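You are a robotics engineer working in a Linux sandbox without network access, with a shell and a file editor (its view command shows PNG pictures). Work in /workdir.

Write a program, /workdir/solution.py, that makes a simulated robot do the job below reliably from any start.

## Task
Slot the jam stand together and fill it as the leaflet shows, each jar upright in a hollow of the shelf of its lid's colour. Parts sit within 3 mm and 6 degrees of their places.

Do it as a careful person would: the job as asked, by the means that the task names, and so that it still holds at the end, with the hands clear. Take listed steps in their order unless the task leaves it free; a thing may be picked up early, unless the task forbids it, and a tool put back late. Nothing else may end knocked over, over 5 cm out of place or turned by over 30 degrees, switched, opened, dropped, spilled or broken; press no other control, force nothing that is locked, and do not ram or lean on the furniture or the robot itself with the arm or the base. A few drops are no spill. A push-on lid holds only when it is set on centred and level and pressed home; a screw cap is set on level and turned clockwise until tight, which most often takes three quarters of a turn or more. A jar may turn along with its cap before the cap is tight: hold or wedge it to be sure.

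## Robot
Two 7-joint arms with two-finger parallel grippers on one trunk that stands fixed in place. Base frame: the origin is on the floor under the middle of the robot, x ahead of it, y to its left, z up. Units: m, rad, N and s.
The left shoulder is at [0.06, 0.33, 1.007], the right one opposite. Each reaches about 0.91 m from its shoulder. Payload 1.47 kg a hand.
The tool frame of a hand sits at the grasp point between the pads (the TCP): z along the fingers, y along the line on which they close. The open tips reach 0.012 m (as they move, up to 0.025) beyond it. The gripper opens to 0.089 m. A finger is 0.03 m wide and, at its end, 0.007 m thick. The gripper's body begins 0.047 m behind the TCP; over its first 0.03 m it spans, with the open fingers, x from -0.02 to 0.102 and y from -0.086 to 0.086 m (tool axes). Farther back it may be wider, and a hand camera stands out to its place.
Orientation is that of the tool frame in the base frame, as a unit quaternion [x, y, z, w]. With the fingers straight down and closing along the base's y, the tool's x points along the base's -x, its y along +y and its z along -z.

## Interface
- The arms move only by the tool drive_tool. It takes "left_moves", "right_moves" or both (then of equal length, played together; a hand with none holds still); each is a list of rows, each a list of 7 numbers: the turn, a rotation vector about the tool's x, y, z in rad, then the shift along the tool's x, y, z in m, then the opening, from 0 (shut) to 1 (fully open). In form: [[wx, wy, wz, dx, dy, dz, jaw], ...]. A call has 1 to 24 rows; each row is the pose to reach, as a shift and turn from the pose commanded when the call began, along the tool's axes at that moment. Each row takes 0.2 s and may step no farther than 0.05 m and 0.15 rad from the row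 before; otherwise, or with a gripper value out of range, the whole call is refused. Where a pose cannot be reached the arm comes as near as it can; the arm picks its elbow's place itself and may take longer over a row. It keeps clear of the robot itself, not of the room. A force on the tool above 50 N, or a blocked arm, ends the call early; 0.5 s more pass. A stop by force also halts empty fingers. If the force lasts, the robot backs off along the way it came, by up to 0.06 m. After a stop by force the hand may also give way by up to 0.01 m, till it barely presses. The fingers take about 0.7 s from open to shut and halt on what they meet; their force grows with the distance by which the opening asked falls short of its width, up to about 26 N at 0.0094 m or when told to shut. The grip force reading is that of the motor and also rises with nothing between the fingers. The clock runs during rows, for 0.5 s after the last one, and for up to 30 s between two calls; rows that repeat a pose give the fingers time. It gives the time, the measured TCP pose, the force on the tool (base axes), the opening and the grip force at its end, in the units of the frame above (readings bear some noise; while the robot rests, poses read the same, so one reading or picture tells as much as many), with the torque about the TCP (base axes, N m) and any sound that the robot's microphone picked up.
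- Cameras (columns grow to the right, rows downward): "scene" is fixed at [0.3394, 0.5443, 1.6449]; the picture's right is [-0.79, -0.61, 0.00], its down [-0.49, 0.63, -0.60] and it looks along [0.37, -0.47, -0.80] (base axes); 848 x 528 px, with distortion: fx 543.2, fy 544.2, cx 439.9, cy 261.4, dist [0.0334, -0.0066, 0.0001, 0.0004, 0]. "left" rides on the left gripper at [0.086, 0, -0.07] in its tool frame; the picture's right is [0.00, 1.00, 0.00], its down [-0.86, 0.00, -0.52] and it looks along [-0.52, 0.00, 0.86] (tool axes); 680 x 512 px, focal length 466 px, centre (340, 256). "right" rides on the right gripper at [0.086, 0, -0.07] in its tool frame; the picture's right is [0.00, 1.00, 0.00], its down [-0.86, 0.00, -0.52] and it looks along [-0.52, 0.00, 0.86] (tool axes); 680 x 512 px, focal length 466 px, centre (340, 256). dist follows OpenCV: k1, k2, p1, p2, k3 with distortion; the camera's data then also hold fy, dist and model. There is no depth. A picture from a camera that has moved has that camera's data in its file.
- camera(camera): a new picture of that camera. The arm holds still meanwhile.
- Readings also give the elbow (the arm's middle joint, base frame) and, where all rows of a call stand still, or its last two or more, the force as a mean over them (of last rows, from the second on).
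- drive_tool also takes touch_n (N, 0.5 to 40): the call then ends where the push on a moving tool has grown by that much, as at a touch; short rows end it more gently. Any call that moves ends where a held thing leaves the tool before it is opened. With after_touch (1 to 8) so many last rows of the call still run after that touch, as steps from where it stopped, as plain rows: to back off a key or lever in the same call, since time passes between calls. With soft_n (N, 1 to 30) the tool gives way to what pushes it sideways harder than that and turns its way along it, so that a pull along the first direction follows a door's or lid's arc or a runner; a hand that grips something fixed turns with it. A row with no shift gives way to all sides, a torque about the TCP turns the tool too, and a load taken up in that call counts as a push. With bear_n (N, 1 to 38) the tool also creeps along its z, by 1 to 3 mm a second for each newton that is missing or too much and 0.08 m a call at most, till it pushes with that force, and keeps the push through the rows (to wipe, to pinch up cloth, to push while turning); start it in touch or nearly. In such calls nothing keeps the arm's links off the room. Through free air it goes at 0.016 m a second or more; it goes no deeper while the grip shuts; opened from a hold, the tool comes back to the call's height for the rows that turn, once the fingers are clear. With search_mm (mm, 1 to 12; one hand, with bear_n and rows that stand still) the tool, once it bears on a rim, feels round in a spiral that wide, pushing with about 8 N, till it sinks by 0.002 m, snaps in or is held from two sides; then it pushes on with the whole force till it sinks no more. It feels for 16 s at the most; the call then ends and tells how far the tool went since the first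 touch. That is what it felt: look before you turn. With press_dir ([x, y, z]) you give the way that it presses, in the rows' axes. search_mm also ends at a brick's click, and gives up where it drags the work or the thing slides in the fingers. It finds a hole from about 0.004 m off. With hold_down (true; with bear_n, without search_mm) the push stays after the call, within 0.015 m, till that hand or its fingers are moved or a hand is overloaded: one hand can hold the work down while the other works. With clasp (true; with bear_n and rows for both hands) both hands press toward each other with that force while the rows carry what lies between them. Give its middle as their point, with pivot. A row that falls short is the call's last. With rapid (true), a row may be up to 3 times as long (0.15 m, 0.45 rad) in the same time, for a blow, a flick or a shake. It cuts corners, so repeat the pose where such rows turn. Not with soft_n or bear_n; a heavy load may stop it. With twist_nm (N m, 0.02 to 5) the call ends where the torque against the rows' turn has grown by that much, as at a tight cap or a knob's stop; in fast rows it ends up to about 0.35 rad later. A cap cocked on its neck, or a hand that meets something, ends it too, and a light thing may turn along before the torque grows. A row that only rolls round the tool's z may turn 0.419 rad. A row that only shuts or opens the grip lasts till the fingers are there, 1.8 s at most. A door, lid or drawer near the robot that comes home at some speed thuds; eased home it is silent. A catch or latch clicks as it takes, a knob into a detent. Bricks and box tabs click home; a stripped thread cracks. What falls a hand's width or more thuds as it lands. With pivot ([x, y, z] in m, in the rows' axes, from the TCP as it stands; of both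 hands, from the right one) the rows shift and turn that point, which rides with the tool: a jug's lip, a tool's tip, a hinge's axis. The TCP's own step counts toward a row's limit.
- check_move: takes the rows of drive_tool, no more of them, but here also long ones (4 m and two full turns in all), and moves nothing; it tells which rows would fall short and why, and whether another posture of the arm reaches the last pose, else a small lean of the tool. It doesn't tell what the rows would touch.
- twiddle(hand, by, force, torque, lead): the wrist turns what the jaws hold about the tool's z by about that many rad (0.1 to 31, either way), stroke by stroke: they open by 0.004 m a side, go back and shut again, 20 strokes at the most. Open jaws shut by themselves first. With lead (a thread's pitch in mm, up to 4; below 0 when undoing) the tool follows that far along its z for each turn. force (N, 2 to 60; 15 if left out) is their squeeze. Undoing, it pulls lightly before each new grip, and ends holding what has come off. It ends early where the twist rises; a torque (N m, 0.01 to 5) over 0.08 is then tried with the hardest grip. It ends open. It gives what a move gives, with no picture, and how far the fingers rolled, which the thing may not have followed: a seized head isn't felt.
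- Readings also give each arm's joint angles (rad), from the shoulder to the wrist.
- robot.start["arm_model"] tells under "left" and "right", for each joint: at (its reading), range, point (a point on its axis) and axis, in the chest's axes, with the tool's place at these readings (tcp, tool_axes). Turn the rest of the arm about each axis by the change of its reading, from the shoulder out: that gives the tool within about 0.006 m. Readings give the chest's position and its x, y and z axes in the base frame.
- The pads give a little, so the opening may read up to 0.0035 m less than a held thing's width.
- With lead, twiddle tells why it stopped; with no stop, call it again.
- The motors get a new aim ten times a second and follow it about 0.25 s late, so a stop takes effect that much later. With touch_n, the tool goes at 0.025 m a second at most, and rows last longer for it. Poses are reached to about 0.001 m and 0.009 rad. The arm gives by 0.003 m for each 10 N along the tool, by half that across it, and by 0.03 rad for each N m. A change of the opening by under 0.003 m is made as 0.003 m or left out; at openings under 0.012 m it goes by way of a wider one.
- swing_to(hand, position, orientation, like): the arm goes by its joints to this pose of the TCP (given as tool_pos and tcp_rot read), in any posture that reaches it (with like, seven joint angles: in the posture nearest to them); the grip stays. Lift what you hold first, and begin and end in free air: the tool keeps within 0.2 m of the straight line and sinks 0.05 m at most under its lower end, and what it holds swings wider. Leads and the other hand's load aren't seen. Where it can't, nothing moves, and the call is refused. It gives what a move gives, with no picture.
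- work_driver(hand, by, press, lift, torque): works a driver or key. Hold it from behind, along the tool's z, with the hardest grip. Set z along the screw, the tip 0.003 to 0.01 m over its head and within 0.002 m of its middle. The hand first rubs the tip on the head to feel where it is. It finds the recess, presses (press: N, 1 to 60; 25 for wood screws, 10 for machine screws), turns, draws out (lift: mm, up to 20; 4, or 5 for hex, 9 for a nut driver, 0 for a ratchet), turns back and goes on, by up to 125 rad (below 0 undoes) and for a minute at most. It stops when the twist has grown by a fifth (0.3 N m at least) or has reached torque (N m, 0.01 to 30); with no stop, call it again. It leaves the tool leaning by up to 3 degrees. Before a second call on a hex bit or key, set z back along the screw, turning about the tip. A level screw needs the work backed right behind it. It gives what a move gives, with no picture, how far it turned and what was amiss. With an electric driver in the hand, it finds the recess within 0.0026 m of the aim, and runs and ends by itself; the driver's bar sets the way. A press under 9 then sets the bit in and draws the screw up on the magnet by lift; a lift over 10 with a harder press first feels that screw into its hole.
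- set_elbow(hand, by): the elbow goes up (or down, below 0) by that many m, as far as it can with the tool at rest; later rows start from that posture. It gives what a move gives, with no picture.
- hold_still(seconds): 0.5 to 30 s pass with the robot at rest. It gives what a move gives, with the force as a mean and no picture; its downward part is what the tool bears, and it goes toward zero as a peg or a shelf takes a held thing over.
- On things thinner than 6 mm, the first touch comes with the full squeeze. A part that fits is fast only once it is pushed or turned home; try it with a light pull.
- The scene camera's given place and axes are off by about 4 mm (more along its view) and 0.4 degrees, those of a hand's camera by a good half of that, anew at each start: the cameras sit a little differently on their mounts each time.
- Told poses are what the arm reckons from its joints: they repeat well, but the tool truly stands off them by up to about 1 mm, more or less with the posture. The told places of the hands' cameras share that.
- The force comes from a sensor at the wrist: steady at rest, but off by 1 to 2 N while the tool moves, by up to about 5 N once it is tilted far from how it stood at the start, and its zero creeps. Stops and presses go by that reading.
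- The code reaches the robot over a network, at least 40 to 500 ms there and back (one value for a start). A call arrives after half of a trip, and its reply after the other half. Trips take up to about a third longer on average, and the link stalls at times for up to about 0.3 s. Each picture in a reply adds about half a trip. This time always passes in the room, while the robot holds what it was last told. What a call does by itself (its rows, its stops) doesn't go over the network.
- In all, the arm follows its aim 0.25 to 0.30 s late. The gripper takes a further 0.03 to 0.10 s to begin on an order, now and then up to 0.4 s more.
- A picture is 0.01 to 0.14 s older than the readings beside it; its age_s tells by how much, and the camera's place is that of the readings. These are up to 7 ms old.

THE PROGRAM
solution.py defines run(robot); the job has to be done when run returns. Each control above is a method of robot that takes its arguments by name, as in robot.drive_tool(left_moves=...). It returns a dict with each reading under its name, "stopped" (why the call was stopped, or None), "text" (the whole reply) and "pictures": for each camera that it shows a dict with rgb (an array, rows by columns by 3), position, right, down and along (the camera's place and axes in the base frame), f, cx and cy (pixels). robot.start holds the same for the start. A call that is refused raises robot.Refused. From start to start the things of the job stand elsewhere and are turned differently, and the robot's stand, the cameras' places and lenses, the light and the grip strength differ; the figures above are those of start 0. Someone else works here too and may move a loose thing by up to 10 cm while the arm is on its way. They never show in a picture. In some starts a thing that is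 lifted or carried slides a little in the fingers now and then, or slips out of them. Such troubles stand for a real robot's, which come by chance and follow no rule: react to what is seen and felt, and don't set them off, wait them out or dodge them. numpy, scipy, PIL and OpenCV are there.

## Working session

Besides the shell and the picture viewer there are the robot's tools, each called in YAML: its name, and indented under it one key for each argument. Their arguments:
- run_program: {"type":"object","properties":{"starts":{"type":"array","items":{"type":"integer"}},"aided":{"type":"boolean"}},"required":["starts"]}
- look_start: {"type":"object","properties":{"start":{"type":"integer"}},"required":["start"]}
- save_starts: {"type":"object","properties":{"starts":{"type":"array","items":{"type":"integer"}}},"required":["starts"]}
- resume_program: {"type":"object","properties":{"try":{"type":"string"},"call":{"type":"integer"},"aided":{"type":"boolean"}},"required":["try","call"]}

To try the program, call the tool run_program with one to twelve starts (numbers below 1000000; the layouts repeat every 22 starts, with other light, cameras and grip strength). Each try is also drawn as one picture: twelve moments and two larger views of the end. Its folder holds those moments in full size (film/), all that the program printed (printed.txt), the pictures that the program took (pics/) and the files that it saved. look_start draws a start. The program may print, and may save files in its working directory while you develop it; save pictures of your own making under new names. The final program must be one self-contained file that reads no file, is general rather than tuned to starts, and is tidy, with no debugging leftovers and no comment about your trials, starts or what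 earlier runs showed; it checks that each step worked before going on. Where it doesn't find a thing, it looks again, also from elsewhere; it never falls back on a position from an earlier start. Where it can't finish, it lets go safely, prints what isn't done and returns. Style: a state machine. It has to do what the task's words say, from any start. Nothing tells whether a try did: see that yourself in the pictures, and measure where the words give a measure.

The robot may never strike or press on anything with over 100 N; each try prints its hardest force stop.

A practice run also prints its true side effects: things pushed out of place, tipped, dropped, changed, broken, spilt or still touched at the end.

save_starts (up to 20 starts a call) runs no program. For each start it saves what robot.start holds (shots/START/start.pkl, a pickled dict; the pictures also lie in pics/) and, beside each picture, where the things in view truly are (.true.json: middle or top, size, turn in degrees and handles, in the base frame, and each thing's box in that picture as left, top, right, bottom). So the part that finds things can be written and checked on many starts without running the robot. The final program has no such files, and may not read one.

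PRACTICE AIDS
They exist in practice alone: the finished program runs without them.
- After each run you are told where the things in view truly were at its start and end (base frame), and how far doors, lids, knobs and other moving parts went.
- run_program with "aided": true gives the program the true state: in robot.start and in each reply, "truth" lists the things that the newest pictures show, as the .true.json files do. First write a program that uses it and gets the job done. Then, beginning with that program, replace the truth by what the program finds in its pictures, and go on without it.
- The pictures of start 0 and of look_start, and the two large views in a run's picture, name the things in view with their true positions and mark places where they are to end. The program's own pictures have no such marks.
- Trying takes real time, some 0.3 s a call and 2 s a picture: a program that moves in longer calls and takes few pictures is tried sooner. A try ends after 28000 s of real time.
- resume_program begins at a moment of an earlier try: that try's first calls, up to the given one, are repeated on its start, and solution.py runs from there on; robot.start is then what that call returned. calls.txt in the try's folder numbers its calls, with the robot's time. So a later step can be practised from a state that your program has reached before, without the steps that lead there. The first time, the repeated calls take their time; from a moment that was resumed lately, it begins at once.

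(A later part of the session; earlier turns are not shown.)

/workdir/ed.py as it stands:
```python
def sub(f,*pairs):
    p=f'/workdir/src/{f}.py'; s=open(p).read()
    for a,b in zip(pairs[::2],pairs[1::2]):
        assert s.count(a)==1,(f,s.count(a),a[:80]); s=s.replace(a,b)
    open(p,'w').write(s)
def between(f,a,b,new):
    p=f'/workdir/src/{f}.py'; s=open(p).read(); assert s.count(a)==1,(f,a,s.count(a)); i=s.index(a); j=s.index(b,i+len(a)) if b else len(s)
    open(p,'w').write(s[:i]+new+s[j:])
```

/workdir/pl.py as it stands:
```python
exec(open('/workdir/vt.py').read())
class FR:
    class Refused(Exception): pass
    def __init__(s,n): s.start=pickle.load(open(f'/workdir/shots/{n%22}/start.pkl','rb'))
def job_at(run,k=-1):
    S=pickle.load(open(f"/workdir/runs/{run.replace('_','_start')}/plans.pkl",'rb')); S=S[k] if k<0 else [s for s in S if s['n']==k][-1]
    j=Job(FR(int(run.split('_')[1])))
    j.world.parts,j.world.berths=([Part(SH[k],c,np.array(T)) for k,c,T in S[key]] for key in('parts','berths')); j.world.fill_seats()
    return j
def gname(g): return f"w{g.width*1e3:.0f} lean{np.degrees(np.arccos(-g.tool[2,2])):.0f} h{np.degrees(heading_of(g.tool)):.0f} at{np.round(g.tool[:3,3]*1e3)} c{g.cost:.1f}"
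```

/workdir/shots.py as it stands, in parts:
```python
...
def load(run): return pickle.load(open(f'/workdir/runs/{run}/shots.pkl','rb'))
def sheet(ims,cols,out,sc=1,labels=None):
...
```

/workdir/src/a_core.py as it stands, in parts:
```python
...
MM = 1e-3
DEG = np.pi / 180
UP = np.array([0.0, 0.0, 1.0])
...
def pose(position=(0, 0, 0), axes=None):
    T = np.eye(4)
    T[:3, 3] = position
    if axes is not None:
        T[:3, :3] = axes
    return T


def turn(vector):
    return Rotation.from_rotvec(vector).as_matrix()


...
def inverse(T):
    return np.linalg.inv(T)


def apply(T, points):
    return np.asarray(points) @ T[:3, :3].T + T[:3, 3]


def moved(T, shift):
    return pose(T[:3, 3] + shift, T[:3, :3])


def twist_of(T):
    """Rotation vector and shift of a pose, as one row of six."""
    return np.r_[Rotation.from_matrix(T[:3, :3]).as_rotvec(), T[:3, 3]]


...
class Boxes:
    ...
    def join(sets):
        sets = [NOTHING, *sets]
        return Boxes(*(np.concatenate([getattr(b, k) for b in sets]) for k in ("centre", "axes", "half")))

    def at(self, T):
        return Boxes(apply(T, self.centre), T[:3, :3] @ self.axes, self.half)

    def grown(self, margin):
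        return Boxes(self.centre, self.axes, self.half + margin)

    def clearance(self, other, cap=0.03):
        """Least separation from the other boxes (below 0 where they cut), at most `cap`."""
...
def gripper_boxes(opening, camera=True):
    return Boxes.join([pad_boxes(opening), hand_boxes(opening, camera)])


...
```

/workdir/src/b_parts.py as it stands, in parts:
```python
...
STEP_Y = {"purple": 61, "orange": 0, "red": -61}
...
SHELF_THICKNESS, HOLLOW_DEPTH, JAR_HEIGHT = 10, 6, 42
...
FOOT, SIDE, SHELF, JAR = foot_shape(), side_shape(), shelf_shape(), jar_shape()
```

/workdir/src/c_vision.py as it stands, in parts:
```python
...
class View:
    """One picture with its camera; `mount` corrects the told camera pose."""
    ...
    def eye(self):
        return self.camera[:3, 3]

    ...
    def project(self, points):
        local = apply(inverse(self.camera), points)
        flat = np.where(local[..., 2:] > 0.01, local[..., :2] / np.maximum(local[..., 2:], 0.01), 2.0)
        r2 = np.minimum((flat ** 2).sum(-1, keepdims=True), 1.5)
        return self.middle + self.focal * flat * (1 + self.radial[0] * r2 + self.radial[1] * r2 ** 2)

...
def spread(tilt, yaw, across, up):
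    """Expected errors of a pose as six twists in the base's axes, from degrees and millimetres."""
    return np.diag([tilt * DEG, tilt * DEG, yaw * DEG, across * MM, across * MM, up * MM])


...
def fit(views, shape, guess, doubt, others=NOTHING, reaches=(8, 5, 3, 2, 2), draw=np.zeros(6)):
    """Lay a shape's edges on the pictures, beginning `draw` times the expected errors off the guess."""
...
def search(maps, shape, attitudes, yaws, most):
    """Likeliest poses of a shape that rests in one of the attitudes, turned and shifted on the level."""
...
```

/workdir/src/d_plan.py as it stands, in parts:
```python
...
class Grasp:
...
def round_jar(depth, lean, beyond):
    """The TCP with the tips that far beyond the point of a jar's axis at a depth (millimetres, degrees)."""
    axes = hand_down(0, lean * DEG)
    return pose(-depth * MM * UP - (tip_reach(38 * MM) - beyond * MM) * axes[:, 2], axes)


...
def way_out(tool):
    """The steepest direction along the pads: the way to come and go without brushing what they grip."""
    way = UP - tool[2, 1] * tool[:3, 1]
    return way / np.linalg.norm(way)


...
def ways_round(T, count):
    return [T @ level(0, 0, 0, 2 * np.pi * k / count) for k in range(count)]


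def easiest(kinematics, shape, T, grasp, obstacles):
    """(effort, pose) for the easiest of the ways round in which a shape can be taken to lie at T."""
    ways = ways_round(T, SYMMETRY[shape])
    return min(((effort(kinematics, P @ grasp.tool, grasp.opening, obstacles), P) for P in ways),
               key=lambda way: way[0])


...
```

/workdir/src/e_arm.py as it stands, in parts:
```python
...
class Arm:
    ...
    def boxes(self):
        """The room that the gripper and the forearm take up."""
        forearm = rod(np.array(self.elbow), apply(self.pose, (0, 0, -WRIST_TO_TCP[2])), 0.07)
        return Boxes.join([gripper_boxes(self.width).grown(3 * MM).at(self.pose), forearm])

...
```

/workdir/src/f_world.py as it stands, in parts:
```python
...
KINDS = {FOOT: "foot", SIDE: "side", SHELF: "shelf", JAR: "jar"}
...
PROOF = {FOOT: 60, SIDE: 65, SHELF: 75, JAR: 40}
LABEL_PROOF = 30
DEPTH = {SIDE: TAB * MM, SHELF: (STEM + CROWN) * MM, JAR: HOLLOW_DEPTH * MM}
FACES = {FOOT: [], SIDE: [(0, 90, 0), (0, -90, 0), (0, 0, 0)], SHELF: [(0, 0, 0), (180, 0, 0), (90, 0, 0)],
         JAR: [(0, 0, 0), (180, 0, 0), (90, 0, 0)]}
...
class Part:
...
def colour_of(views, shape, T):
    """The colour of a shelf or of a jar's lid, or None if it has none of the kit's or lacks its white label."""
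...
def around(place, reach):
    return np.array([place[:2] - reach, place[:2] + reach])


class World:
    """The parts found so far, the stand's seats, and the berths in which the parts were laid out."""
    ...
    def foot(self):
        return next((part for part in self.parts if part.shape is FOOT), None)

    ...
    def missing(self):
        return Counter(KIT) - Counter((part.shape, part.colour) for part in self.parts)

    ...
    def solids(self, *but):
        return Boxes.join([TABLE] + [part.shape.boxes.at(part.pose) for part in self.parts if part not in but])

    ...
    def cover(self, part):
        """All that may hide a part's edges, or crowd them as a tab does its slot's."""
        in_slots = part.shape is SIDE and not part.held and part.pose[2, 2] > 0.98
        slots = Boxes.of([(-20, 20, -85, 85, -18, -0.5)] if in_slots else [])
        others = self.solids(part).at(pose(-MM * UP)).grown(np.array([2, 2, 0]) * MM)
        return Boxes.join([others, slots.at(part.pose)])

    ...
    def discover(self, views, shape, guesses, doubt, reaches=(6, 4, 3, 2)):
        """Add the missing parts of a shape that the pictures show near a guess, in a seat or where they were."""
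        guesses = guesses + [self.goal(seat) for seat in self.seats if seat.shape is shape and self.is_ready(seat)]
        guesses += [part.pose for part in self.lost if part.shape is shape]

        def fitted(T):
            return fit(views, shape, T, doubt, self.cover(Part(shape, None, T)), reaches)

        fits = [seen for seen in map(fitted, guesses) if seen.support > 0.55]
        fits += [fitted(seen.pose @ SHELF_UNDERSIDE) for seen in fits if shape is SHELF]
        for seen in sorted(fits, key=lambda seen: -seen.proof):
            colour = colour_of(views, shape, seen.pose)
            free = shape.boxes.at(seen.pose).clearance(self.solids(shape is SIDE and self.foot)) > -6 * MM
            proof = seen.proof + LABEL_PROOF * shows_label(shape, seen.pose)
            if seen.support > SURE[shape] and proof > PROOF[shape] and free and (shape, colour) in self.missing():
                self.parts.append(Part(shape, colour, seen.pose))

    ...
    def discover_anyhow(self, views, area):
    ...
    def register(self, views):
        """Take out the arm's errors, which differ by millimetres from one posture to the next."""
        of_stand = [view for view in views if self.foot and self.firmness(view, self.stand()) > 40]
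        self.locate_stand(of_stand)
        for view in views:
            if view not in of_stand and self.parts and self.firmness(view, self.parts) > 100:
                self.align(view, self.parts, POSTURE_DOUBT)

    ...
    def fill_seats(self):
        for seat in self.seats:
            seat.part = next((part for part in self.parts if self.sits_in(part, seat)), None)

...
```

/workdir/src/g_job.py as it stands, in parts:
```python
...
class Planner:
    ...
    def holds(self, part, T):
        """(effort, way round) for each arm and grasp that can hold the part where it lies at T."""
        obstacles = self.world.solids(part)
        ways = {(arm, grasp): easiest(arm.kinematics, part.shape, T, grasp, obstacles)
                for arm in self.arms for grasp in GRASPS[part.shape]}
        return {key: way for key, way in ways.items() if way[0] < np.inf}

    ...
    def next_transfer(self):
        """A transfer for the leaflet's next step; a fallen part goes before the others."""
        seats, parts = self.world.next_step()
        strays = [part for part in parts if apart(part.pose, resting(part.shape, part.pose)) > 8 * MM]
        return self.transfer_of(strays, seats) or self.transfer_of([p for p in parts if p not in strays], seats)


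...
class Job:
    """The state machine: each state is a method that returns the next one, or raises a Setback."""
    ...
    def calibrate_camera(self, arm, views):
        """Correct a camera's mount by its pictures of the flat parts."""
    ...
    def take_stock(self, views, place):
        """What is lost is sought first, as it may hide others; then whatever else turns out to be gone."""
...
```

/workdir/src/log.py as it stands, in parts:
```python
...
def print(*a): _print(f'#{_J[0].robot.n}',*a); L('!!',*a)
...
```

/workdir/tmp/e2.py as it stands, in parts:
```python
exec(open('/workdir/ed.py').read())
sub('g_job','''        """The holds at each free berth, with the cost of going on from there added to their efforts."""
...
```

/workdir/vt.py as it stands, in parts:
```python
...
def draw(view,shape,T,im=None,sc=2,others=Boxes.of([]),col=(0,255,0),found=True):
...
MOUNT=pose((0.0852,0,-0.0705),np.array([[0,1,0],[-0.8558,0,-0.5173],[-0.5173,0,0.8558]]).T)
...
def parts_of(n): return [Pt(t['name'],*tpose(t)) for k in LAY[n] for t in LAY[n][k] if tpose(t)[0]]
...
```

View /workdir/tmp/a.png

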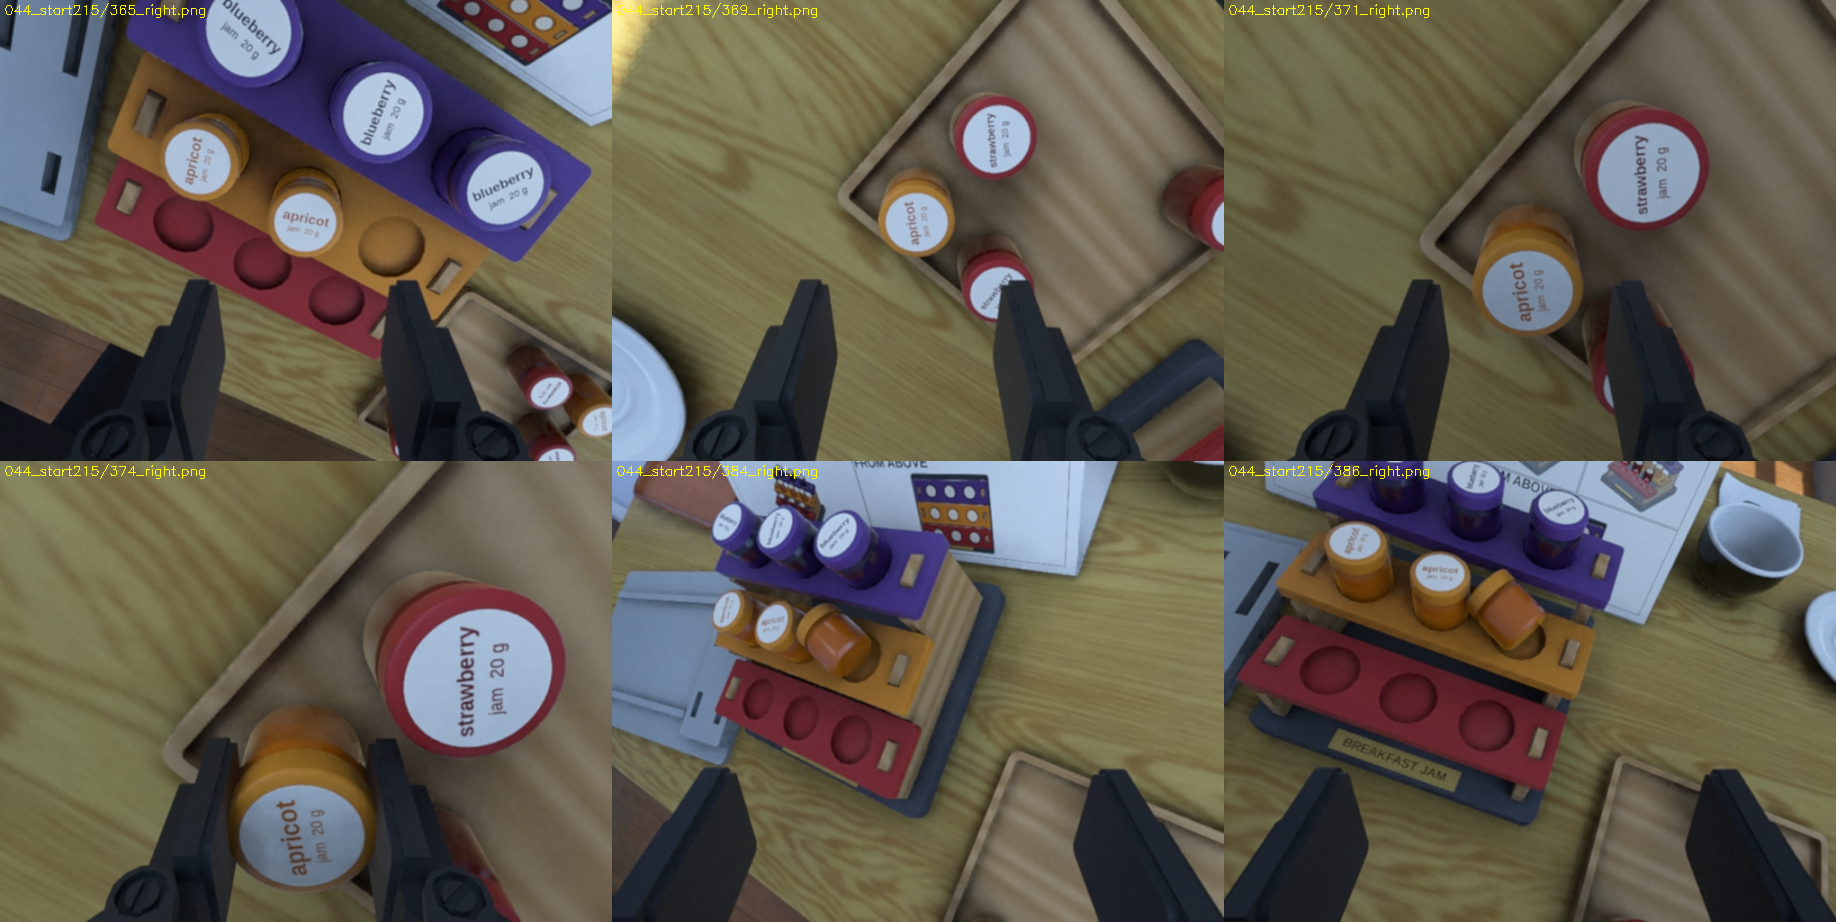

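View /workdir/tmp/b.png

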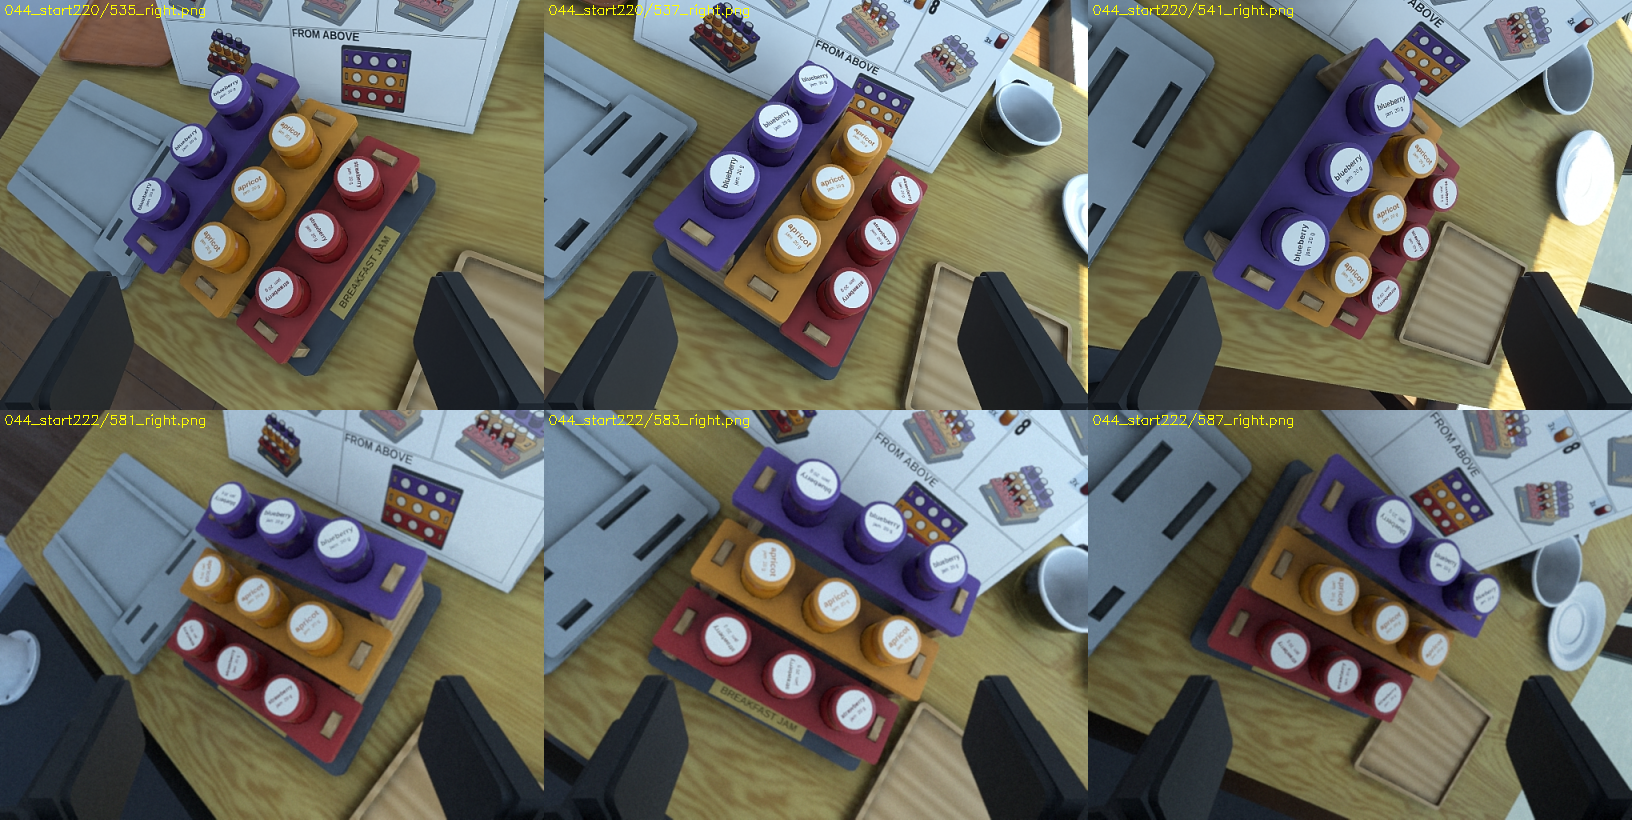

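```bash
cd /workdir && cat runs/044_start215/pics/384_right.json; echo; ls runs/044_start215/pics | grep png | head -16 | tr '\n' ' '; cat > tmp/o215.py <<'E'
exec(open('/workdir/pl.py').read())
import json,os
RUN='runs/044_start215/pics/'
def ld(name,mount=np.eye(4),w=.089):
    p=json.load(open(RUN+name+'.json')); p=p.get('camera',p) if isinstance(p.get('camera'),dict) else p
    p['rgb']=cv2.imread(RUN+name+'.png')[...,::-1].copy(); v=View(p,mount)
    v.screens=gripper_boxes(w,camera=False).grown(2*MM).at(v.told@inverse(MOUNT)); return v
def colour(n): return next((c for c in STEP_Y if n.startswith(c)),None)
j=Job(FR(215)); W=j.world
names=sorted(f[:-4] for f in os.listdir(RUN) if f.endswith('png'))
if not os.path.exists('tmp/m215.pkl'):
    W.parts=[Part(p.shape,colour(p.name),p.pose) for p in parts_of(215%22)]
    for h,a in j.arms.items():
        vs=[ld(n) for n in names if n.endswith(h) and not n.startswith('000')][:5]
        j.calibrate_camera(a,vs); print(h,a.calibrated,twist_of(a.mount)*1e3)
    pickle.dump({h:a.mount for h,a in j.arms.items()},open('tmp/m215.pkl','wb'))
M=pickle.load(open('tmp/m215.pkl','rb'))
def world():
    W=World(); W.berths=[Part(p.shape,colour(p.name),p.pose) for p in parts_of(215%22)]
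    W.parts=[copy.copy(p) for p in W.berths if p.shape is FOOT or p.shape is JAR and p.colour=='red']
    for s in W.seats:
        T=W.foot.pose@s.place
        if s.shape is JAR and (s.colour=='red' or s.colour=='orange' and T[1,3]<-.03): continue
        W.parts.append(Part(s.shape,s.colour,T))
    W.fill_seats(); return W
E
cat > tmp/o215a.py <<'E'
exec(open('/workdir/tmp/o215.py').read())
W=world(); vs=[ld(f'{n}_right',M['right']) for n in (384,386,390)]; W.register(vs)
c=np.array([.627,-.038,.860]); res=[]
for tilt in (40,55,70):
  for az in (40,60,80,100):
    R=turn(az*DEG*UP)@turn((0,tilt*DEG,0)); T=pose(c+R[:,2]*.021,R)
    f=fit(vs,JAR,T,spread(5,3,4,8),W.cover(Part(JAR,None,T)),(12,12,8,8,6,4,3,2)); res.append(f)
    print(tilt,az,'%.2f %d %.0f'%(f.support,f.count,f.proof),apply(f.pose,(0,0,-.021))*1e3,f.pose[:3,2],colour_of(vs,JAR,f.pose),JAR.boxes.at(f.pose).clearance(W.solids())*1e3)
f=max(res,key=lambda f:f.proof); pickle.dump(f.pose,open('tmp/T215.pkl','wb'))
ims=[]
for v in vs:
    im=draw(v,JAR,f.pose,None,4,W.cover(Part(JAR,None,f.pose))); x,y=(v.project(c)*4).astype(int); ims.append(im[max(y-280,0):y+280,max(x-280,0):x+280])
sheet(ims,3,'tmp/a.png',1,['']*3)
t0=time.time(); W.discover_anyhow(vs,around(c,.2)); print(W.missing(),time.time()-t0)
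E
python3 tmp/o215a.py
```

```text
{"position": [0.6063, -0.2547, 1.0901], "right": [0.424, -0.7906, -0.4418], "down": [-0.9049, -0.3496, -0.2427], "along": [0.0375, 0.5027, -0.8636], "f": 465.8, "cx": 340.0, "cy": 256.0, "age_s": 0.018}
000_left.png 000_right.png 000_scene.png 009_right.png 013_right.png 017_right.png 020_right.png 022_right.png 031_left.png 035_left.png 039_left.png 041_left.png 044_left.png 054_right.png 056_right.png 060_right.png left True [ 0.3   1.47 -2.66  0.47 -0.18  3.75]
right True [ 2.62 -4.11 -3.19  1.43 -1.12  1.61]
40 40 0.32 377 -68 [627.65 -36.32 861.85] [0.31 0.42 0.85] red -11.155653570840963
40 60 0.32 301 -54 [627.74 -35.54 855.53] [0.3  0.61 0.73] orange -17.59736024102471
40 80 0.38 277 -33 [630.13 -36.4  855.6 ] [0.   0.72 0.69] orange -17.912142598295755
40 100 0.36 282 -40 [629.88 -36.49 855.74] [0.   0.73 0.69] orange -17.8277987110545
55 40 0.90 250 101 [627.06 -38.29 860.41] [0.31 0.92 0.24] orange -8.565399443341347
55 60 0.48 286 -7 [627.42 -37.16 863.12] [0.24 0.78 0.57] orange -9.942921506711965
55 80 0.90 252 100 [627.05 -38.32 860.47] [0.31 0.92 0.23] orange -8.502559354987383
55 100 0.52 285 7 [625.02 -37.63 864.16] [0.11 0.86 0.5 ] orange -8.587221966591827
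70 40 0.91 250 102 [627.04 -38.31 860.43] [0.31 0.92 0.23] orange -8.895691417257138
70 60 0.90 249 100 [627.06 -38.34 860.42] [0.31 0.92 0.23] orange -8.371280610002911
70 80 0.91 250 102 [627.07 -38.34 860.47] [0.31 0.92 0.23] orange -8.001763488350008
70 100 0.90 250 100 [627.09 -38.3  860.52] [0.3  0.92 0.23] orange -8.86430623517025
Counter({(Shape(edges=Edges(point=array([[ 0.02,  0.  , -0.01],
       [ 0.02,  0.  , -0.01],
       [ 0.02,  0.01, -0.01],
       ...,
       [ 0.01, -0.  ,  0.  ],
       [ 0.01, -0.  ,  0.  ],
       [ 0.02, -0.  ,  0.  ]], shape=(864, 3)), along=array([[-0.07,  1.  ,  0.  ],
       [-0.2 ,  0.98,  0.  ],
       [-0.32,  0.95,  0.  ],
       ...,
       [ 0.32,  0.95,  0.  ],
       [ 0.2 ,  0.98,  0.  ],
       [ 0.07,  1.  ,  0.  ]], shape=(864, 3)), normals=array([[[1.  , 0.07, 0.03],
        [1.  , 0.07, 0.03]],

       [[0.98, 0.19, 0.03],
        [0.98, 0.19, 0.03]],

       [[0.95, 0.32, 0.03],
        [0.95, 0.32, 0.03]],

       ...,

       [[0.  , 0.  , 1.  ],
        [0.  , 0.  , 1.  ]],

       [[0.  , 0.  , 1.  ],
        [0.  , 0.  , 1.  ]],

       [[0.  , 0.  , 1.  ],
        [0.  , 0.  , 1.  ]]], shape=(864, 2, 3)), widths=array([[1., 1.],
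       [1., 1.],
       [1., 1.],
       ...,
       [1., 1.],
       [1., 1.],
       [1., 1.]], shape=(864, 2)), tone=array([0, 0, 0, 0, 0, 0, 0, 0, 0, 0, 0, 0, 0, 0, 0, 0, 0, 0, 0, 0, 0, 0, 0, 0, 0, 0, 0, 0, 0, 0, 0, 0, 0, 0, 0, 0, 0, 0, 0, 0, 0, 0, 0, 0, 0, 0, 0, 0, 0, 0, 0, 0, 0, 0,
       0, 0, 0, 0, 0, 0, 0, 0, 0, 0, 0, 0, 0, 0, 0, 0, 0, 0, 0, 0, 0, 0, 0, 0, 0, 0, 0, 0, 0, 0, 0, 0, 0, 0, 0, 0, 0, 0, 0, 0, 0, 0, 0, 0, 0, 0, 0, 0, 0, 0, 0, 0, 0, 0,
       0, 0, 0, 0, 0, 0, 0, 0, 0, 0, 0, 0, 0, 0, 0, 0, 0, 0, 0, 0, 0, 0, 0, 0, 0, 0, 0, 0, 0, 0, 0, 0, 0, 0, 0, 0, 0, 0, 0, 0, 0, 0, 0, 0, 0, 0, 0, 0, 0, 0, 0, 0, 0, 0,
       0, 0, 0, 0, 0, 0, 0, 0, 0, 0, 0, 0, 0, 0, 0, 0, 0, 0, 0, 0, 0, 0, 0, 0, 0, 0, 0, 0, 0, 0, 0, 0, 0, 0, 0, 0, 0, 0, 0, 0, 0, 0, 0, 0, 0, 0, 0, 0, 0, 0, 0, 0, 0, 0,
       0, 0, 0, 0, 0, 0, 0, 0, 0, 0, 0, 0, 0, 0, 0, 0, 0, 0, 0, 0, 0, 0, 0, 0, 0, 0, 0, 0, 0, 0, 0, 0, 0, 0, 0, 0, 0, 0, 0, 0, 0, 0, 0, 0, 0, 0, 0, 0, 0, 0, 0, 0, 0, 0,
       0, 0, 0, 0, 0, 0, 0, 0, 0, 0, 0, 0, 0, 0, 0, 0, 0, 0, 0, 0, 0, 0, 0, 0, 0, 0, 0, 0, 0, 0, 0, 0, 0, 0, 0, 0, 0, 0, 0, 0, 0, 0, 0, 0, 0, 0, 0, 0, 0, 0, 0, 0, 0, 0,
       0, 0, 0, 0, 0, 0, 0, 0, 0, 0, 0, 0, 0, 0, 0, 0, 0, 0, 0, 0, 0, 0, 0, 0, 0, 0, 0, 0, 0, 0, 0, 0, 0, 0, 0, 0, 0, 0, 0, 0, 0, 0, 0, 0, 0, 0, 0, 0, 0, 0, 0, 0, 0, 0,
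       0, 0, 0, 0, 0, 0, 0, 0, 0, 0, 0, 0, 0, 0, 0, 0, 0, 0, 0, 0, 0, 0, 0, 0, 0, 0, 0, 0, 0, 0, 0, 0, 0, 0, 0, 0, 0, 0, 0, 0, 0, 0, 0, 0, 0, 0, 0, 0, 0, 0, 0, 0, 0, 0,
       0, 0, 0, 0, 0, 0, 0, 0, 0, 0, 0, 0, 0, 0, 0, 0, 0, 0, 0, 0, 0, 0, 0, 0, 0, 0, 0, 0, 0, 0, 0, 0, 0, 0, 0, 0, 0, 0, 0, 0, 0, 0, 0, 0, 0, 0, 0, 0, 0, 0, 0, 0, 0, 0,
       0, 0, 0, 0, 0, 0, 0, 0, 0, 0, 0, 0, 0, 0, 0, 0, 0, 0, 0, 0, 0, 0, 0, 0, 0, 0, 0, 0, 0, 0, 0, 0, 0, 0, 0, 0, 0, 0, 0, 0, 0, 0, 0, 0, 0, 0, 0, 0, 0, 0, 0, 0, 0, 0,
       0, 0, 0, 0, 0, 0, 0, 0, 0, 0, 0, 0, 0, 0, 0, 0, 0, 0, 0, 0, 0, 0, 0, 0, 0, 0, 0, 0, 0, 0, 0, 0, 0, 0, 0, 0, 0, 0, 0, 0, 0, 0, 0, 0, 0, 0, 0, 0, 0, 0, 0, 0, 0, 0,
       0, 0, 0, 0, 0, 0, 0, 0, 0, 0, 0, 0, 0, 0, 0, 0, 0, 0, 0, 0, 0, 0, 0, 0, 0, 0, 0, 0, 0, 0, 0, 0, 0, 0, 0, 0, 0, 0, 0, 0, 0, 0, 0, 0, 0, 0, 0, 0, 0, 0, 0, 0, 0, 0,
       0, 0, 0, 0, 0, 0, 0, 0, 0, 0, 0, 0, 0, 0, 0, 0, 0, 0, 0, 0, 0, 0, 0, 0, 0, 0, 0, 0, 0, 0, 0, 0, 0, 0, 0, 0, 0, 0, 0, 0, 0, 0, 0, 0, 0, 0, 0, 0, 0, 0, 0, 0, 0, 0,
       0, 0, 0, 0, 0, 0, 0, 0, 0, 0, 0, 0, 0, 0, 0, 0, 0, 0, 0, 0, 0, 0, 0, 0, 0, 0, 0, 0, 0, 0, 0, 0, 0, 0, 0, 0, 0, 0, 0, 0, 0, 0, 0, 0, 0, 0, 0, 0, 0, 0, 0, 0, 0, 0,
       0, 0, 0, 0, 0, 0, 0, 0, 0, 0, 0, 0, 0, 0, 0, 0, 0, 0, 0, 0, 0, 0, 0, 0, 0, 0, 0, 0, 0, 0, 0, 0, 0, 0, 0, 0, 0, 0, 0, 0, 0, 0, 0, 0, 0, 0, 0, 0, 0, 0, 0, 0, 0, 0,
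       0, 0, 0, 0, 0, 0, 1, 1, 1, 1, 1, 1, 1, 1, 1, 1, 1, 1, 1, 1, 1, 1, 1, 1, 1, 1, 1, 1, 1, 1, 1, 1, 1, 1, 1, 1, 1, 1, 1, 1, 1, 1, 1, 1, 1, 1, 1, 1, 1, 1, 1, 1, 1, 1])), boxes=Boxes(centre=array([[ 0.  ,  0.  , -0.02],
       [ 0.  ,  0.  , -0.02],
       [ 0.  ,  0.  , -0.02],
       [ 0.  ,  0.  , -0.02]]), axes=array([[[ 1.  ,  0.  ,  0.  ],
        [ 0.  ,  1.  ,  0.  ],
        [ 0.  ,  0.  ,  1.  ]],

       [[ 0.71, -0.71,  0.  ],
        [ 0.71,  0.71,  0.  ],
        [ 0.  ,  0.  ,  1.  ]],

       [[ 0.  , -1.  ,  0.  ],
        [ 1.  ,  0.  ,  0.  ],
        [ 0.  ,  0.  ,  1.  ]],

       [[-0.71, -0.71,  0.  ],
        [ 0.71, -0.71,  0.  ],
        [ 0.  ,  0.  ,  1.  ]]]), half=array([[0.02, 0.01, 0.02],
       [0.02, 0.01, 0.02],
       [0.02, 0.01, 0.02],
       [0.02, 0.01, 0.02]])), convex=True, glossy=False), 'orange'): 1}) 20.892374753952026
```

View /workdir/tmp/a.png

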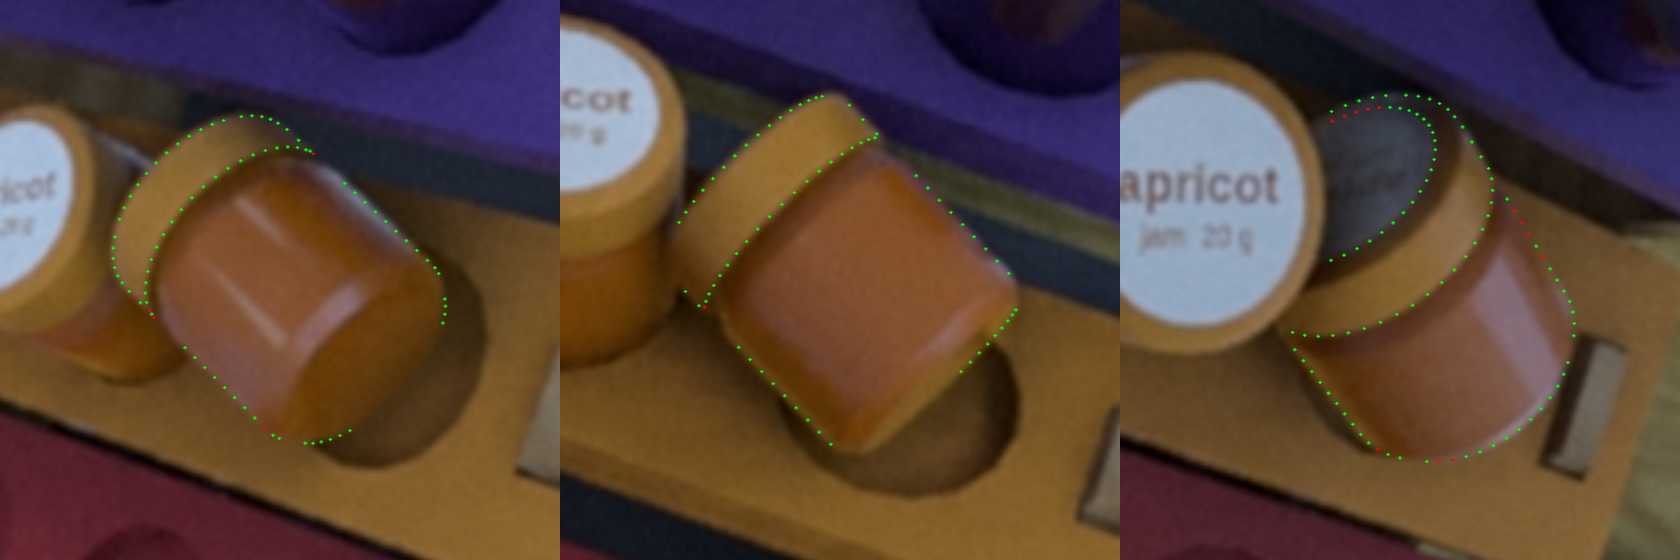

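```bash
cd /workdir; cat > tmp/e3.py <<'E'
exec(open('/workdir/ed.py').read())
sub('f_world','''            free = shape.boxes.at(seen.pose).clearance(self.solids(shape is SIDE and self.foot)) > -6 * MM
''','''            free = shape.boxes.at(seen.pose).clearance(self.solids(shape is SIDE and self.foot)) > -OVERLAP[shape]
''','''LABEL_PROOF = 30
''','''LABEL_PROOF = 30
OVERLAP = {FOOT: 6 * MM, SIDE: 6 * MM, SHELF: 6 * MM, JAR: (HOLLOW_DEPTH + 8) * MM}
''')
E
python3 tmp/e3.py; cat > tmp/o215b.py <<'E'
exec(open('/workdir/tmp/o215.py').read())
W=j.world=j.planner.world=world(); vs=[ld(f'{n}_right',M['right']) for n in (384,386,390)]
c=np.array([.627,-.038,.860]); j.take_stock(vs,c); print([k[1] for k in W.missing()],W.parts[-1].pose[:3,2:].T)
t=j.planner.next_transfer(); print(t and (t.cost,t.arm.hand,gname(t.grasp),bool(t.seat),bool(t.onward)))
print([(k[0].hand,gname(k[1]),round(v[0],1)) for k,v in j.planner.holds(W.parts[-1],W.parts[-1].pose).items()])
S=dict(n=0,parts=[(KINDS[q.shape],q.colour,q.pose.tolist()) for q in W.parts],berths=[(KINDS[q.shape],q.colour,q.pose.tolist()) for q in W.berths],mounts={h:m.tolist() for h,m in M.items()})
pickle.dump([dict(S,n=344)],open('runs/044_start215/plans.pkl','wb'))
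E
python3 tmp/o215b.py; grep -n "def clearance" -A32 src/a_core.py
```

```text
[] [[ 0.31  0.92  0.23]
 [ 0.63 -0.02  0.87]]
None
[]
126:    def clearance(self, other, cap=0.03):
127-        """Least separation from the other boxes (below 0 where they cut), at most `cap`."""
128-        reach_a = np.einsum("nij,nj->ni", abs(self.axes), self.half)
129-        reach_b = np.einsum("nij,nj->ni", abs(other.axes), other.half)
130-        space = abs(other.centre[None] - self.centre[:, None]) - reach_a[:, None] - reach_b[None]
131-        i, j = np.nonzero(space.max(2) < cap)
132-        if not len(i):
133-            return cap
134-        A, B = self.axes[i].transpose(0, 2, 1), other.axes[j].transpose(0, 2, 1)
135-        crossed = np.cross(A[:, :, None], B[:, None]).reshape(-1, 9, 3)
136-        length = np.linalg.norm(crossed, axis=2, keepdims=True)
137-        lines = np.concatenate([A, B, np.where(length > 1e-3, crossed / (length + 1e-12), A[:, :1])], 1)
138-        space = (abs(np.einsum("nki,ni->nk", lines, other.centre[j] - self.centre[i]))
139-                 - np.einsum("nkj,nj->nk", abs(lines @ self.axes[i]), self.half[i])
140-                 - np.einsum("nkj,nj->nk", abs(lines @ other.axes[j]), other.half[j]))
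141-        return min(cap, space.max(1).min())
142-
143-    def contain(self, points):
144-        return (abs((points - self.centre[:, None]) @ self.axes) < self.half[:, None]).all(2).any(0)
145-
146-    def hide(self, eye, points, slack=0.3 * MM):
147-        """Which points lie behind one of the boxes, seen from `eye`."""
148-        if not len(self.half) or not len(points):
149-            return np.zeros(len(points), bool)
150-        start = np.einsum("ni,nij->nj", eye - self.centre, self.axes)[:, None]
151-        ray = (points - eye) @ self.axes
152-        ray = np.where(abs(ray) < 1e-9, 1e-9, ray)
153-        half = (self.half - slack)[:, None]
154-        t0, t1 = (-half - start) / ray, (half - start) / ray
155-        enter, leave = np.minimum(t0, t1).max(2), np.maximum(t0, t1).min(2)
156-        return ((enter < leave) & (enter < 1) & (leave > 0)).any(0)
157-
158-
```

```bash
cd /workdir && cat > tmp/sl.py <<'E'
import glob,re,numpy as np
n=0
for f in sorted(glob.glob('runs/0[1-4]*/log.txt')):
    run=f.split('/')[1]
    if run[:3] in('011','012'): continue
    L=open(f).read().split('\n'); what=None
    for k,l in enumerate(L):
        m=re.match(r'  == (?:\w+ )??(side|shelf|jar) .* (w\d+) from\[(.*?)\] to\[(.*?)\]',l)
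        if m: what=m.group(1); w=m.group(2); a,b=(np.array(m.group(i).split(),float) for i in(3,4)); n+=1
        if l.startswith('!!') and 'left the fingers' in l and 'injected' not in L[k-1]:
            m=re.search(r' at\[(.*?)\]',L[k-1])
            if not m: continue
            p=np.array(m.group(1).split(),float); fd=next((x.strip() for x in L[k:k+150] if 'found' in x),'')
            print(run[:3]+'_'+run[9:],l[3:8],what,w,'from %.0f to %.0f z %.0f'%(np.linalg.norm((p-a)[:2]),np.linalg.norm((p-b)[:2]),p[2]),fd[-45:])
print(n)
E
python3 tmp/sl.py
```

```text
013_0 CARRY shelf w58 from 2 to 257 z 816 shelf at[728.1 243.7 773.3] z[0.0 -0.1 100.0]
013_10 CARRY shelf w58 from 88 to 3 z 850  shelf at[738.5 83.2 772.3] z[-0.2 0.3 100.0]
013_10 SEAT: shelf w79 from 339 to 4 z 847 
014_11 SEAT: shelf w79 from 339 to 1 z 856  shelf at[592.4 -199.7 826.0] z[3.5 1.3 99.9]
014_11 GRASP shelf w79 from 1 to 2 z 862 elf at[594.4 -199.2 816.3] z[-4.5 -3.3 -99.8]
014_8 SEAT: side w22 from 180 to 28 z 859 side at[450.5 619.9 832.6] z[-30.5 65.3 69.4]
014_9 SEAT: shelf w79 from 388 to 2 z 854 helf at[665.8 -37.5 815.8] z[30.2 -1.8 -95.3]
015_12 CARRY shelf w79 from 133 to 303 z 921  shelf at[577.3 226.0 776.4] z[-0.2 4.6 99.9]
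015_20 SEAT: shelf w79 from 317 to 1 z 898 helf at[761.8 -214.2 873.0] z[0.3 -0.8 100.0]
015_6 CARRY jar w38 from 2 to 236 z 920  jar at[583.3 -254.0 798.0] z[-0.8 0.1 100.0]
025_27 CARRY shelf w79 from 66 to 410 z 921  shelf at[715.0 300.8 780.8] z[0.7 10.8 99.4]
026_33 CARRY side w9 from 5 to 256 z 878 d side at[656.8 -40.2 768.4] z[0.2 0.0 100.0]
027_31 SEAT: shelf w10 from 475 to 25 z 888  shelf at[726.8 -37.2 851.2] z[9.2 -1.2 99.6]
027_38 CARRY shelf w16 from 173 to 303 z 924  shelf at[617.9 231.9 780.9] z[0.5 -3.5 99.9]
027_46 CARRY shelf w16 from 397 to 26 z 905 shelf at[342.0 -75.8 829.2] z[-0.2 0.0 100.0]
027_47 SEAT: shelf w58 from 306 to 5 z 908 shelf at[679.3 -31.7 874.0] z[-8.9 -0.9 99.6]
028_61 CARRY shelf w16 from 21 to 456 z 935  shelf at[516.2 484.4 772.9] z[0.1 0.1 100.0]
028_61 CARRY shelf w16 from 366 to 125 z 939 shelf at[550.8 155.3 779.5] z[-0.6 2.0 100.0]
028_66 GRASP shelf w10 from 23 to 465 z 817 shelf at[752.5 416.0 772.9] z[-0.1 0.2 100.0]
028_67 CARRY shelf w58 from 211 to 165 z 946  shelf at[468.7 82.2 779.6] z[-0.1 1.2 100.0]
028_68 CARRY jar w38 from 2 to 243 z 954 
032_75 CARRY shelf w58 from 63 to 306 z 948 shelf at[718.7 265.1 772.9] z[0.0 -0.4 100.0]
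032_76 CARRY shelf w58 from 3 to 300 z 932  shelf at[732.1 61.9 772.8] z[-0.1 0.0 100.0]
032_77 CARRY shelf w10 from 83 to 256 z 900  shelf at[645.3 67.4 772.4] z[-0.0 0.0 100.0]
036_88 CARRY shelf w10 from 126 to 362 z 943  shelf at[751.1 362.2 781.5] z[4.0 27.0 96.2]
036_94 GRASP shelf w58 from 3 to 363 z 809 shelf at[557.9 285.9 773.0] z[0.0 -0.6 100.0]
036_99 CARRY jar w38 from 1 to 357 z 914 d jar at[560.9 -520.1 773.6] z[90.0 43.6 1.0]
1487
```

```bash
cd /workdir && grep -n "def pad_boxes" -B12 -A32 src/a_core.py; cat > tmp/o215c.py <<'E'
exec(open('/workdir/pl.py').read())
j=job_at('044_215'); W=j.world; p=W.parts[-1]; ob=W.solids(p)
for op,bey in ((47,6),(43,6),(47,2),(43,2),(42,1)):
  for depth in (6,20,33,40,47):
    r=[]
    for lean in range(40,181,10):
        g=Grasp(round_jar(depth,lean,bey),op*MM,37.5*MM,2)
        room=max(min(gripper_boxes(g.opening).at(moved(t,rise*way_out(t))).clearance(ob) for rise in (0,.025,.06)) for t in [P@g.tool for P in ways_round(p.pose,24)]); 
        e=min(easiest(a.kinematics,JAR,p.pose,g,ob)[0] for a in j.arms.values())
        r.append('%d:%.0f%s'%(lean,room*1e3,'*' if e<np.inf else ''))
    print(op,bey,depth,' '.join(r))
E
python3 tmp/o215c.py
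```

```text
174-
175-
176-# ---------------------------------------------------------------- the gripper's shape
177-
178-FULL_OPENING = 0.089
179-
180-
181-def tip_reach(opening):
182-    """How far the finger tips stand beyond the TCP at an opening."""
183-    return np.sqrt(0.0547 ** 2 - (opening / 2 - 0.0095) ** 2) - 0.030
184-
185-
186:def pad_boxes(opening):
187-    w, t = opening / 2 / MM, tip_reach(opening) / MM
188-    return Boxes.of([(-15, 15, s * w, s * (w + 7), t - 40, t) for s in (-1, 1)])
189-
190-
191-def hand_boxes(opening, camera=True):
192-    """All of the gripper but its pads."""
193-    w, t = opening / 2 / MM, tip_reach(opening) / MM
194-    elbow = 55 + 0.72 * w
195-    spans = [(-23, 34, -52, 52, -85, -47), (-37, 37, -52, 52, -150, -85), (-38, 38, -53, 53, -190, -150),
196-             (-58, -30, -18, 18, -122, -83)]
197-    if camera:
198-        spans += [(72, 109, -15, 15, -101, -65), (34, 80, -6, 6, -130, -88)]
199-    for s in (-1, 1):
200-        spans += [(-8, 8, s * (w + 7), s * (w + 13), t - 42, t - 8),
201-                  (-16, 16, s * (w + 1), s * (w + 18), -50, t - 40),
202-                  (-7, 7, s * (w + 18), s * (w + 30), -50, t - 46),
203-                  (-7, 7, s * (w + 18), s * elbow, -92, t - 57)]
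204-    return Boxes.of(spans)
205-
206-
207-def gripper_boxes(opening, camera=True):
208-    return Boxes.join([pad_boxes(opening), hand_boxes(opening, camera)])
209-
210-
211-# ---------------------------------------------------------------- arm kinematics
212-
213-UPPER_ARM = np.array([0.0525, 0.0, 0.293])
214-FOREARM = np.array([-0.0775, 0.0, 0.3425])
215-WRIST_TO_TCP = np.array([-0.076, 0.0, 0.2468])
216-STRAIGHT_ELBOW = np.arctan2(UPPER_ARM[0], UPPER_ARM[2]) - np.arctan2(FOREARM[0], FOREARM[2])
217-
218-
47 6 6 40:-18 50:-15 60:-14 70:-11 80:-10 90:-11 100:-11 110:-10 120:-9 130:-8 140:-7 150:-8 160:-9 170:-11 180:-24
47 6 20 40:-23 50:-14 60:-7 70:-7 80:-5 90:-4 100:-6 110:-6 120:-5 130:-5 140:-4 150:-5 160:-5 170:-10 180:-13
47 6 33 40:-26 50:-16 60:-6 70:-4 80:-3 90:-3 100:-2 110:-4 120:-4 130:-4 140:-5 150:-5 160:-5 170:-7 180:-11
47 6 40 40:-26 50:-16 60:-5 70:-1 80:-1 90:-1 100:-2 110:-3 120:-5 130:-6 140:-7 150:-7 160:-6 170:-8 180:-17
47 6 47 40:-25 50:-14 60:-6 70:-2 80:0 90:-1 100:-3 110:-4 120:-4 130:-5 140:-5 150:-6 160:-7 170:-8 180:-19
43 6 6 40:-17 50:-13 60:-12 70:-11 80:-11 90:-11 100:-10 110:-10 120:-10 130:-9 140:-8 150:-7 160:-8 170:-10 180:-24
43 6 20 40:-23 50:-14 60:-6 70:-5 80:-5 90:-4 100:-5 110:-4 120:-4 130:-4 140:-4 150:-4 160:-4 170:-10 180:-13
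43 6 33 40:-26 50:-16 60:-6 70:-3 80:-2 90:-1 100:-2 110:-2 120:-3 130:-4 140:-5 150:-5 160:-5 170:-7 180:-11
43 6 40 40:-26 50:-16 60:-5 70:-0 80:1* 90:-0 100:-2 110:-4 120:-5 130:-6 140:-7 150:-7 160:-6 170:-9 180:-17
43 6 47 40:-25 50:-14 60:-6 70:-2 80:1 90:-1 100:-3 110:-5 120:-6 130:-7 140:-7 150:-8 160:-8 170:-9 180:-19
47 2 6 40:-18 50:-14 60:-13 70:-11 80:-10 90:-10 100:-9 110:-8 120:-7 130:-6 140:-6 150:-7 160:-7 170:-10 180:-23
47 2 20 40:-21 50:-13 60:-6 70:-3 80:-1 90:-1 100:-3 110:-4 120:-3 130:-2 140:-3 150:-3 160:-4 170:-6 180:-11
47 2 33 40:-26 50:-16 60:-4 70:-2 80:-1 90:-1 100:-0 110:-1 120:-3 130:-2 140:-3 150:-4 160:-4 170:-7 180:-14
47 2 40 40:-26 50:-16 60:-4 70:-1 80:0 90:1* 100:1 110:-1 120:-2 130:-4 140:-5 150:-6 160:-6 170:-8 180:-18
47 2 47 40:-25 50:-14 60:-2 70:2* 80:3* 90:3* 100:1 110:-1 120:-2 130:-3 140:-3 150:-4 160:-5 170:-6 180:-23
43 2 6 40:-17 50:-13 60:-12 70:-11 80:-11 90:-10 100:-10 110:-9 120:-7 130:-6 140:-5 150:-6 160:-6 170:-10 180:-23
43 2 20 40:-21 50:-13 60:-5 70:-3 80:-1 90:-0 100:-2 110:-3 120:-1 130:-1 140:-3 150:-3 160:-3 170:-6 180:-11
43 2 33 40:-26 50:-14 60:-3 70:-1 80:-1 90:-0 100:1 110:-1 120:-1 130:-2 140:-3 150:-4 160:-4 170:-7 180:-14
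43 2 40 40:-26 50:-16 60:-3 70:1* 80:2* 90:3* 100:0 110:-0 120:-2 130:-4 140:-5 150:-6 160:-6 170:-8 180:-17
43 2 47 40:-25 50:-16 60:-2 70:2* 80:4* 90:2* 100:0 110:-2 120:-4 130:-5 140:-5 150:-6 160:-7 170:-8 180:-23
42 1 6 40:-17 50:-13 60:-12 70:-11 80:-10 90:-10 100:-10 110:-8 120:-7 130:-5 140:-5 150:-5 160:-6 170:-10 180:-22
42 1 20 40:-20 50:-13 60:-5 70:-2 80:-1 90:1 100:-2 110:-2 120:-0 130:-1 140:-2 150:-3 160:-3 170:-6 180:-11
42 1 33 40:-26 50:-14 60:-2 70:-0 80:-0 90:1 100:2* 110:-0 120:-0 130:-1 140:-3 150:-4 160:-4 170:-7 180:-15
42 1 40 40:-26 50:-15 60:-3 70:2* 80:2* 90:3* 100:1* 110:1 120:-1 130:-3 140:-4 150:-5 160:-6 170:-8 180:-17
42 1 47 40:-25 50:-15 60:-2 70:3* 80:5* 90:3* 100:1* 110:-1 120:-3 130:-4 140:-5 150:-6 160:-7 170:-8 180:-23
```

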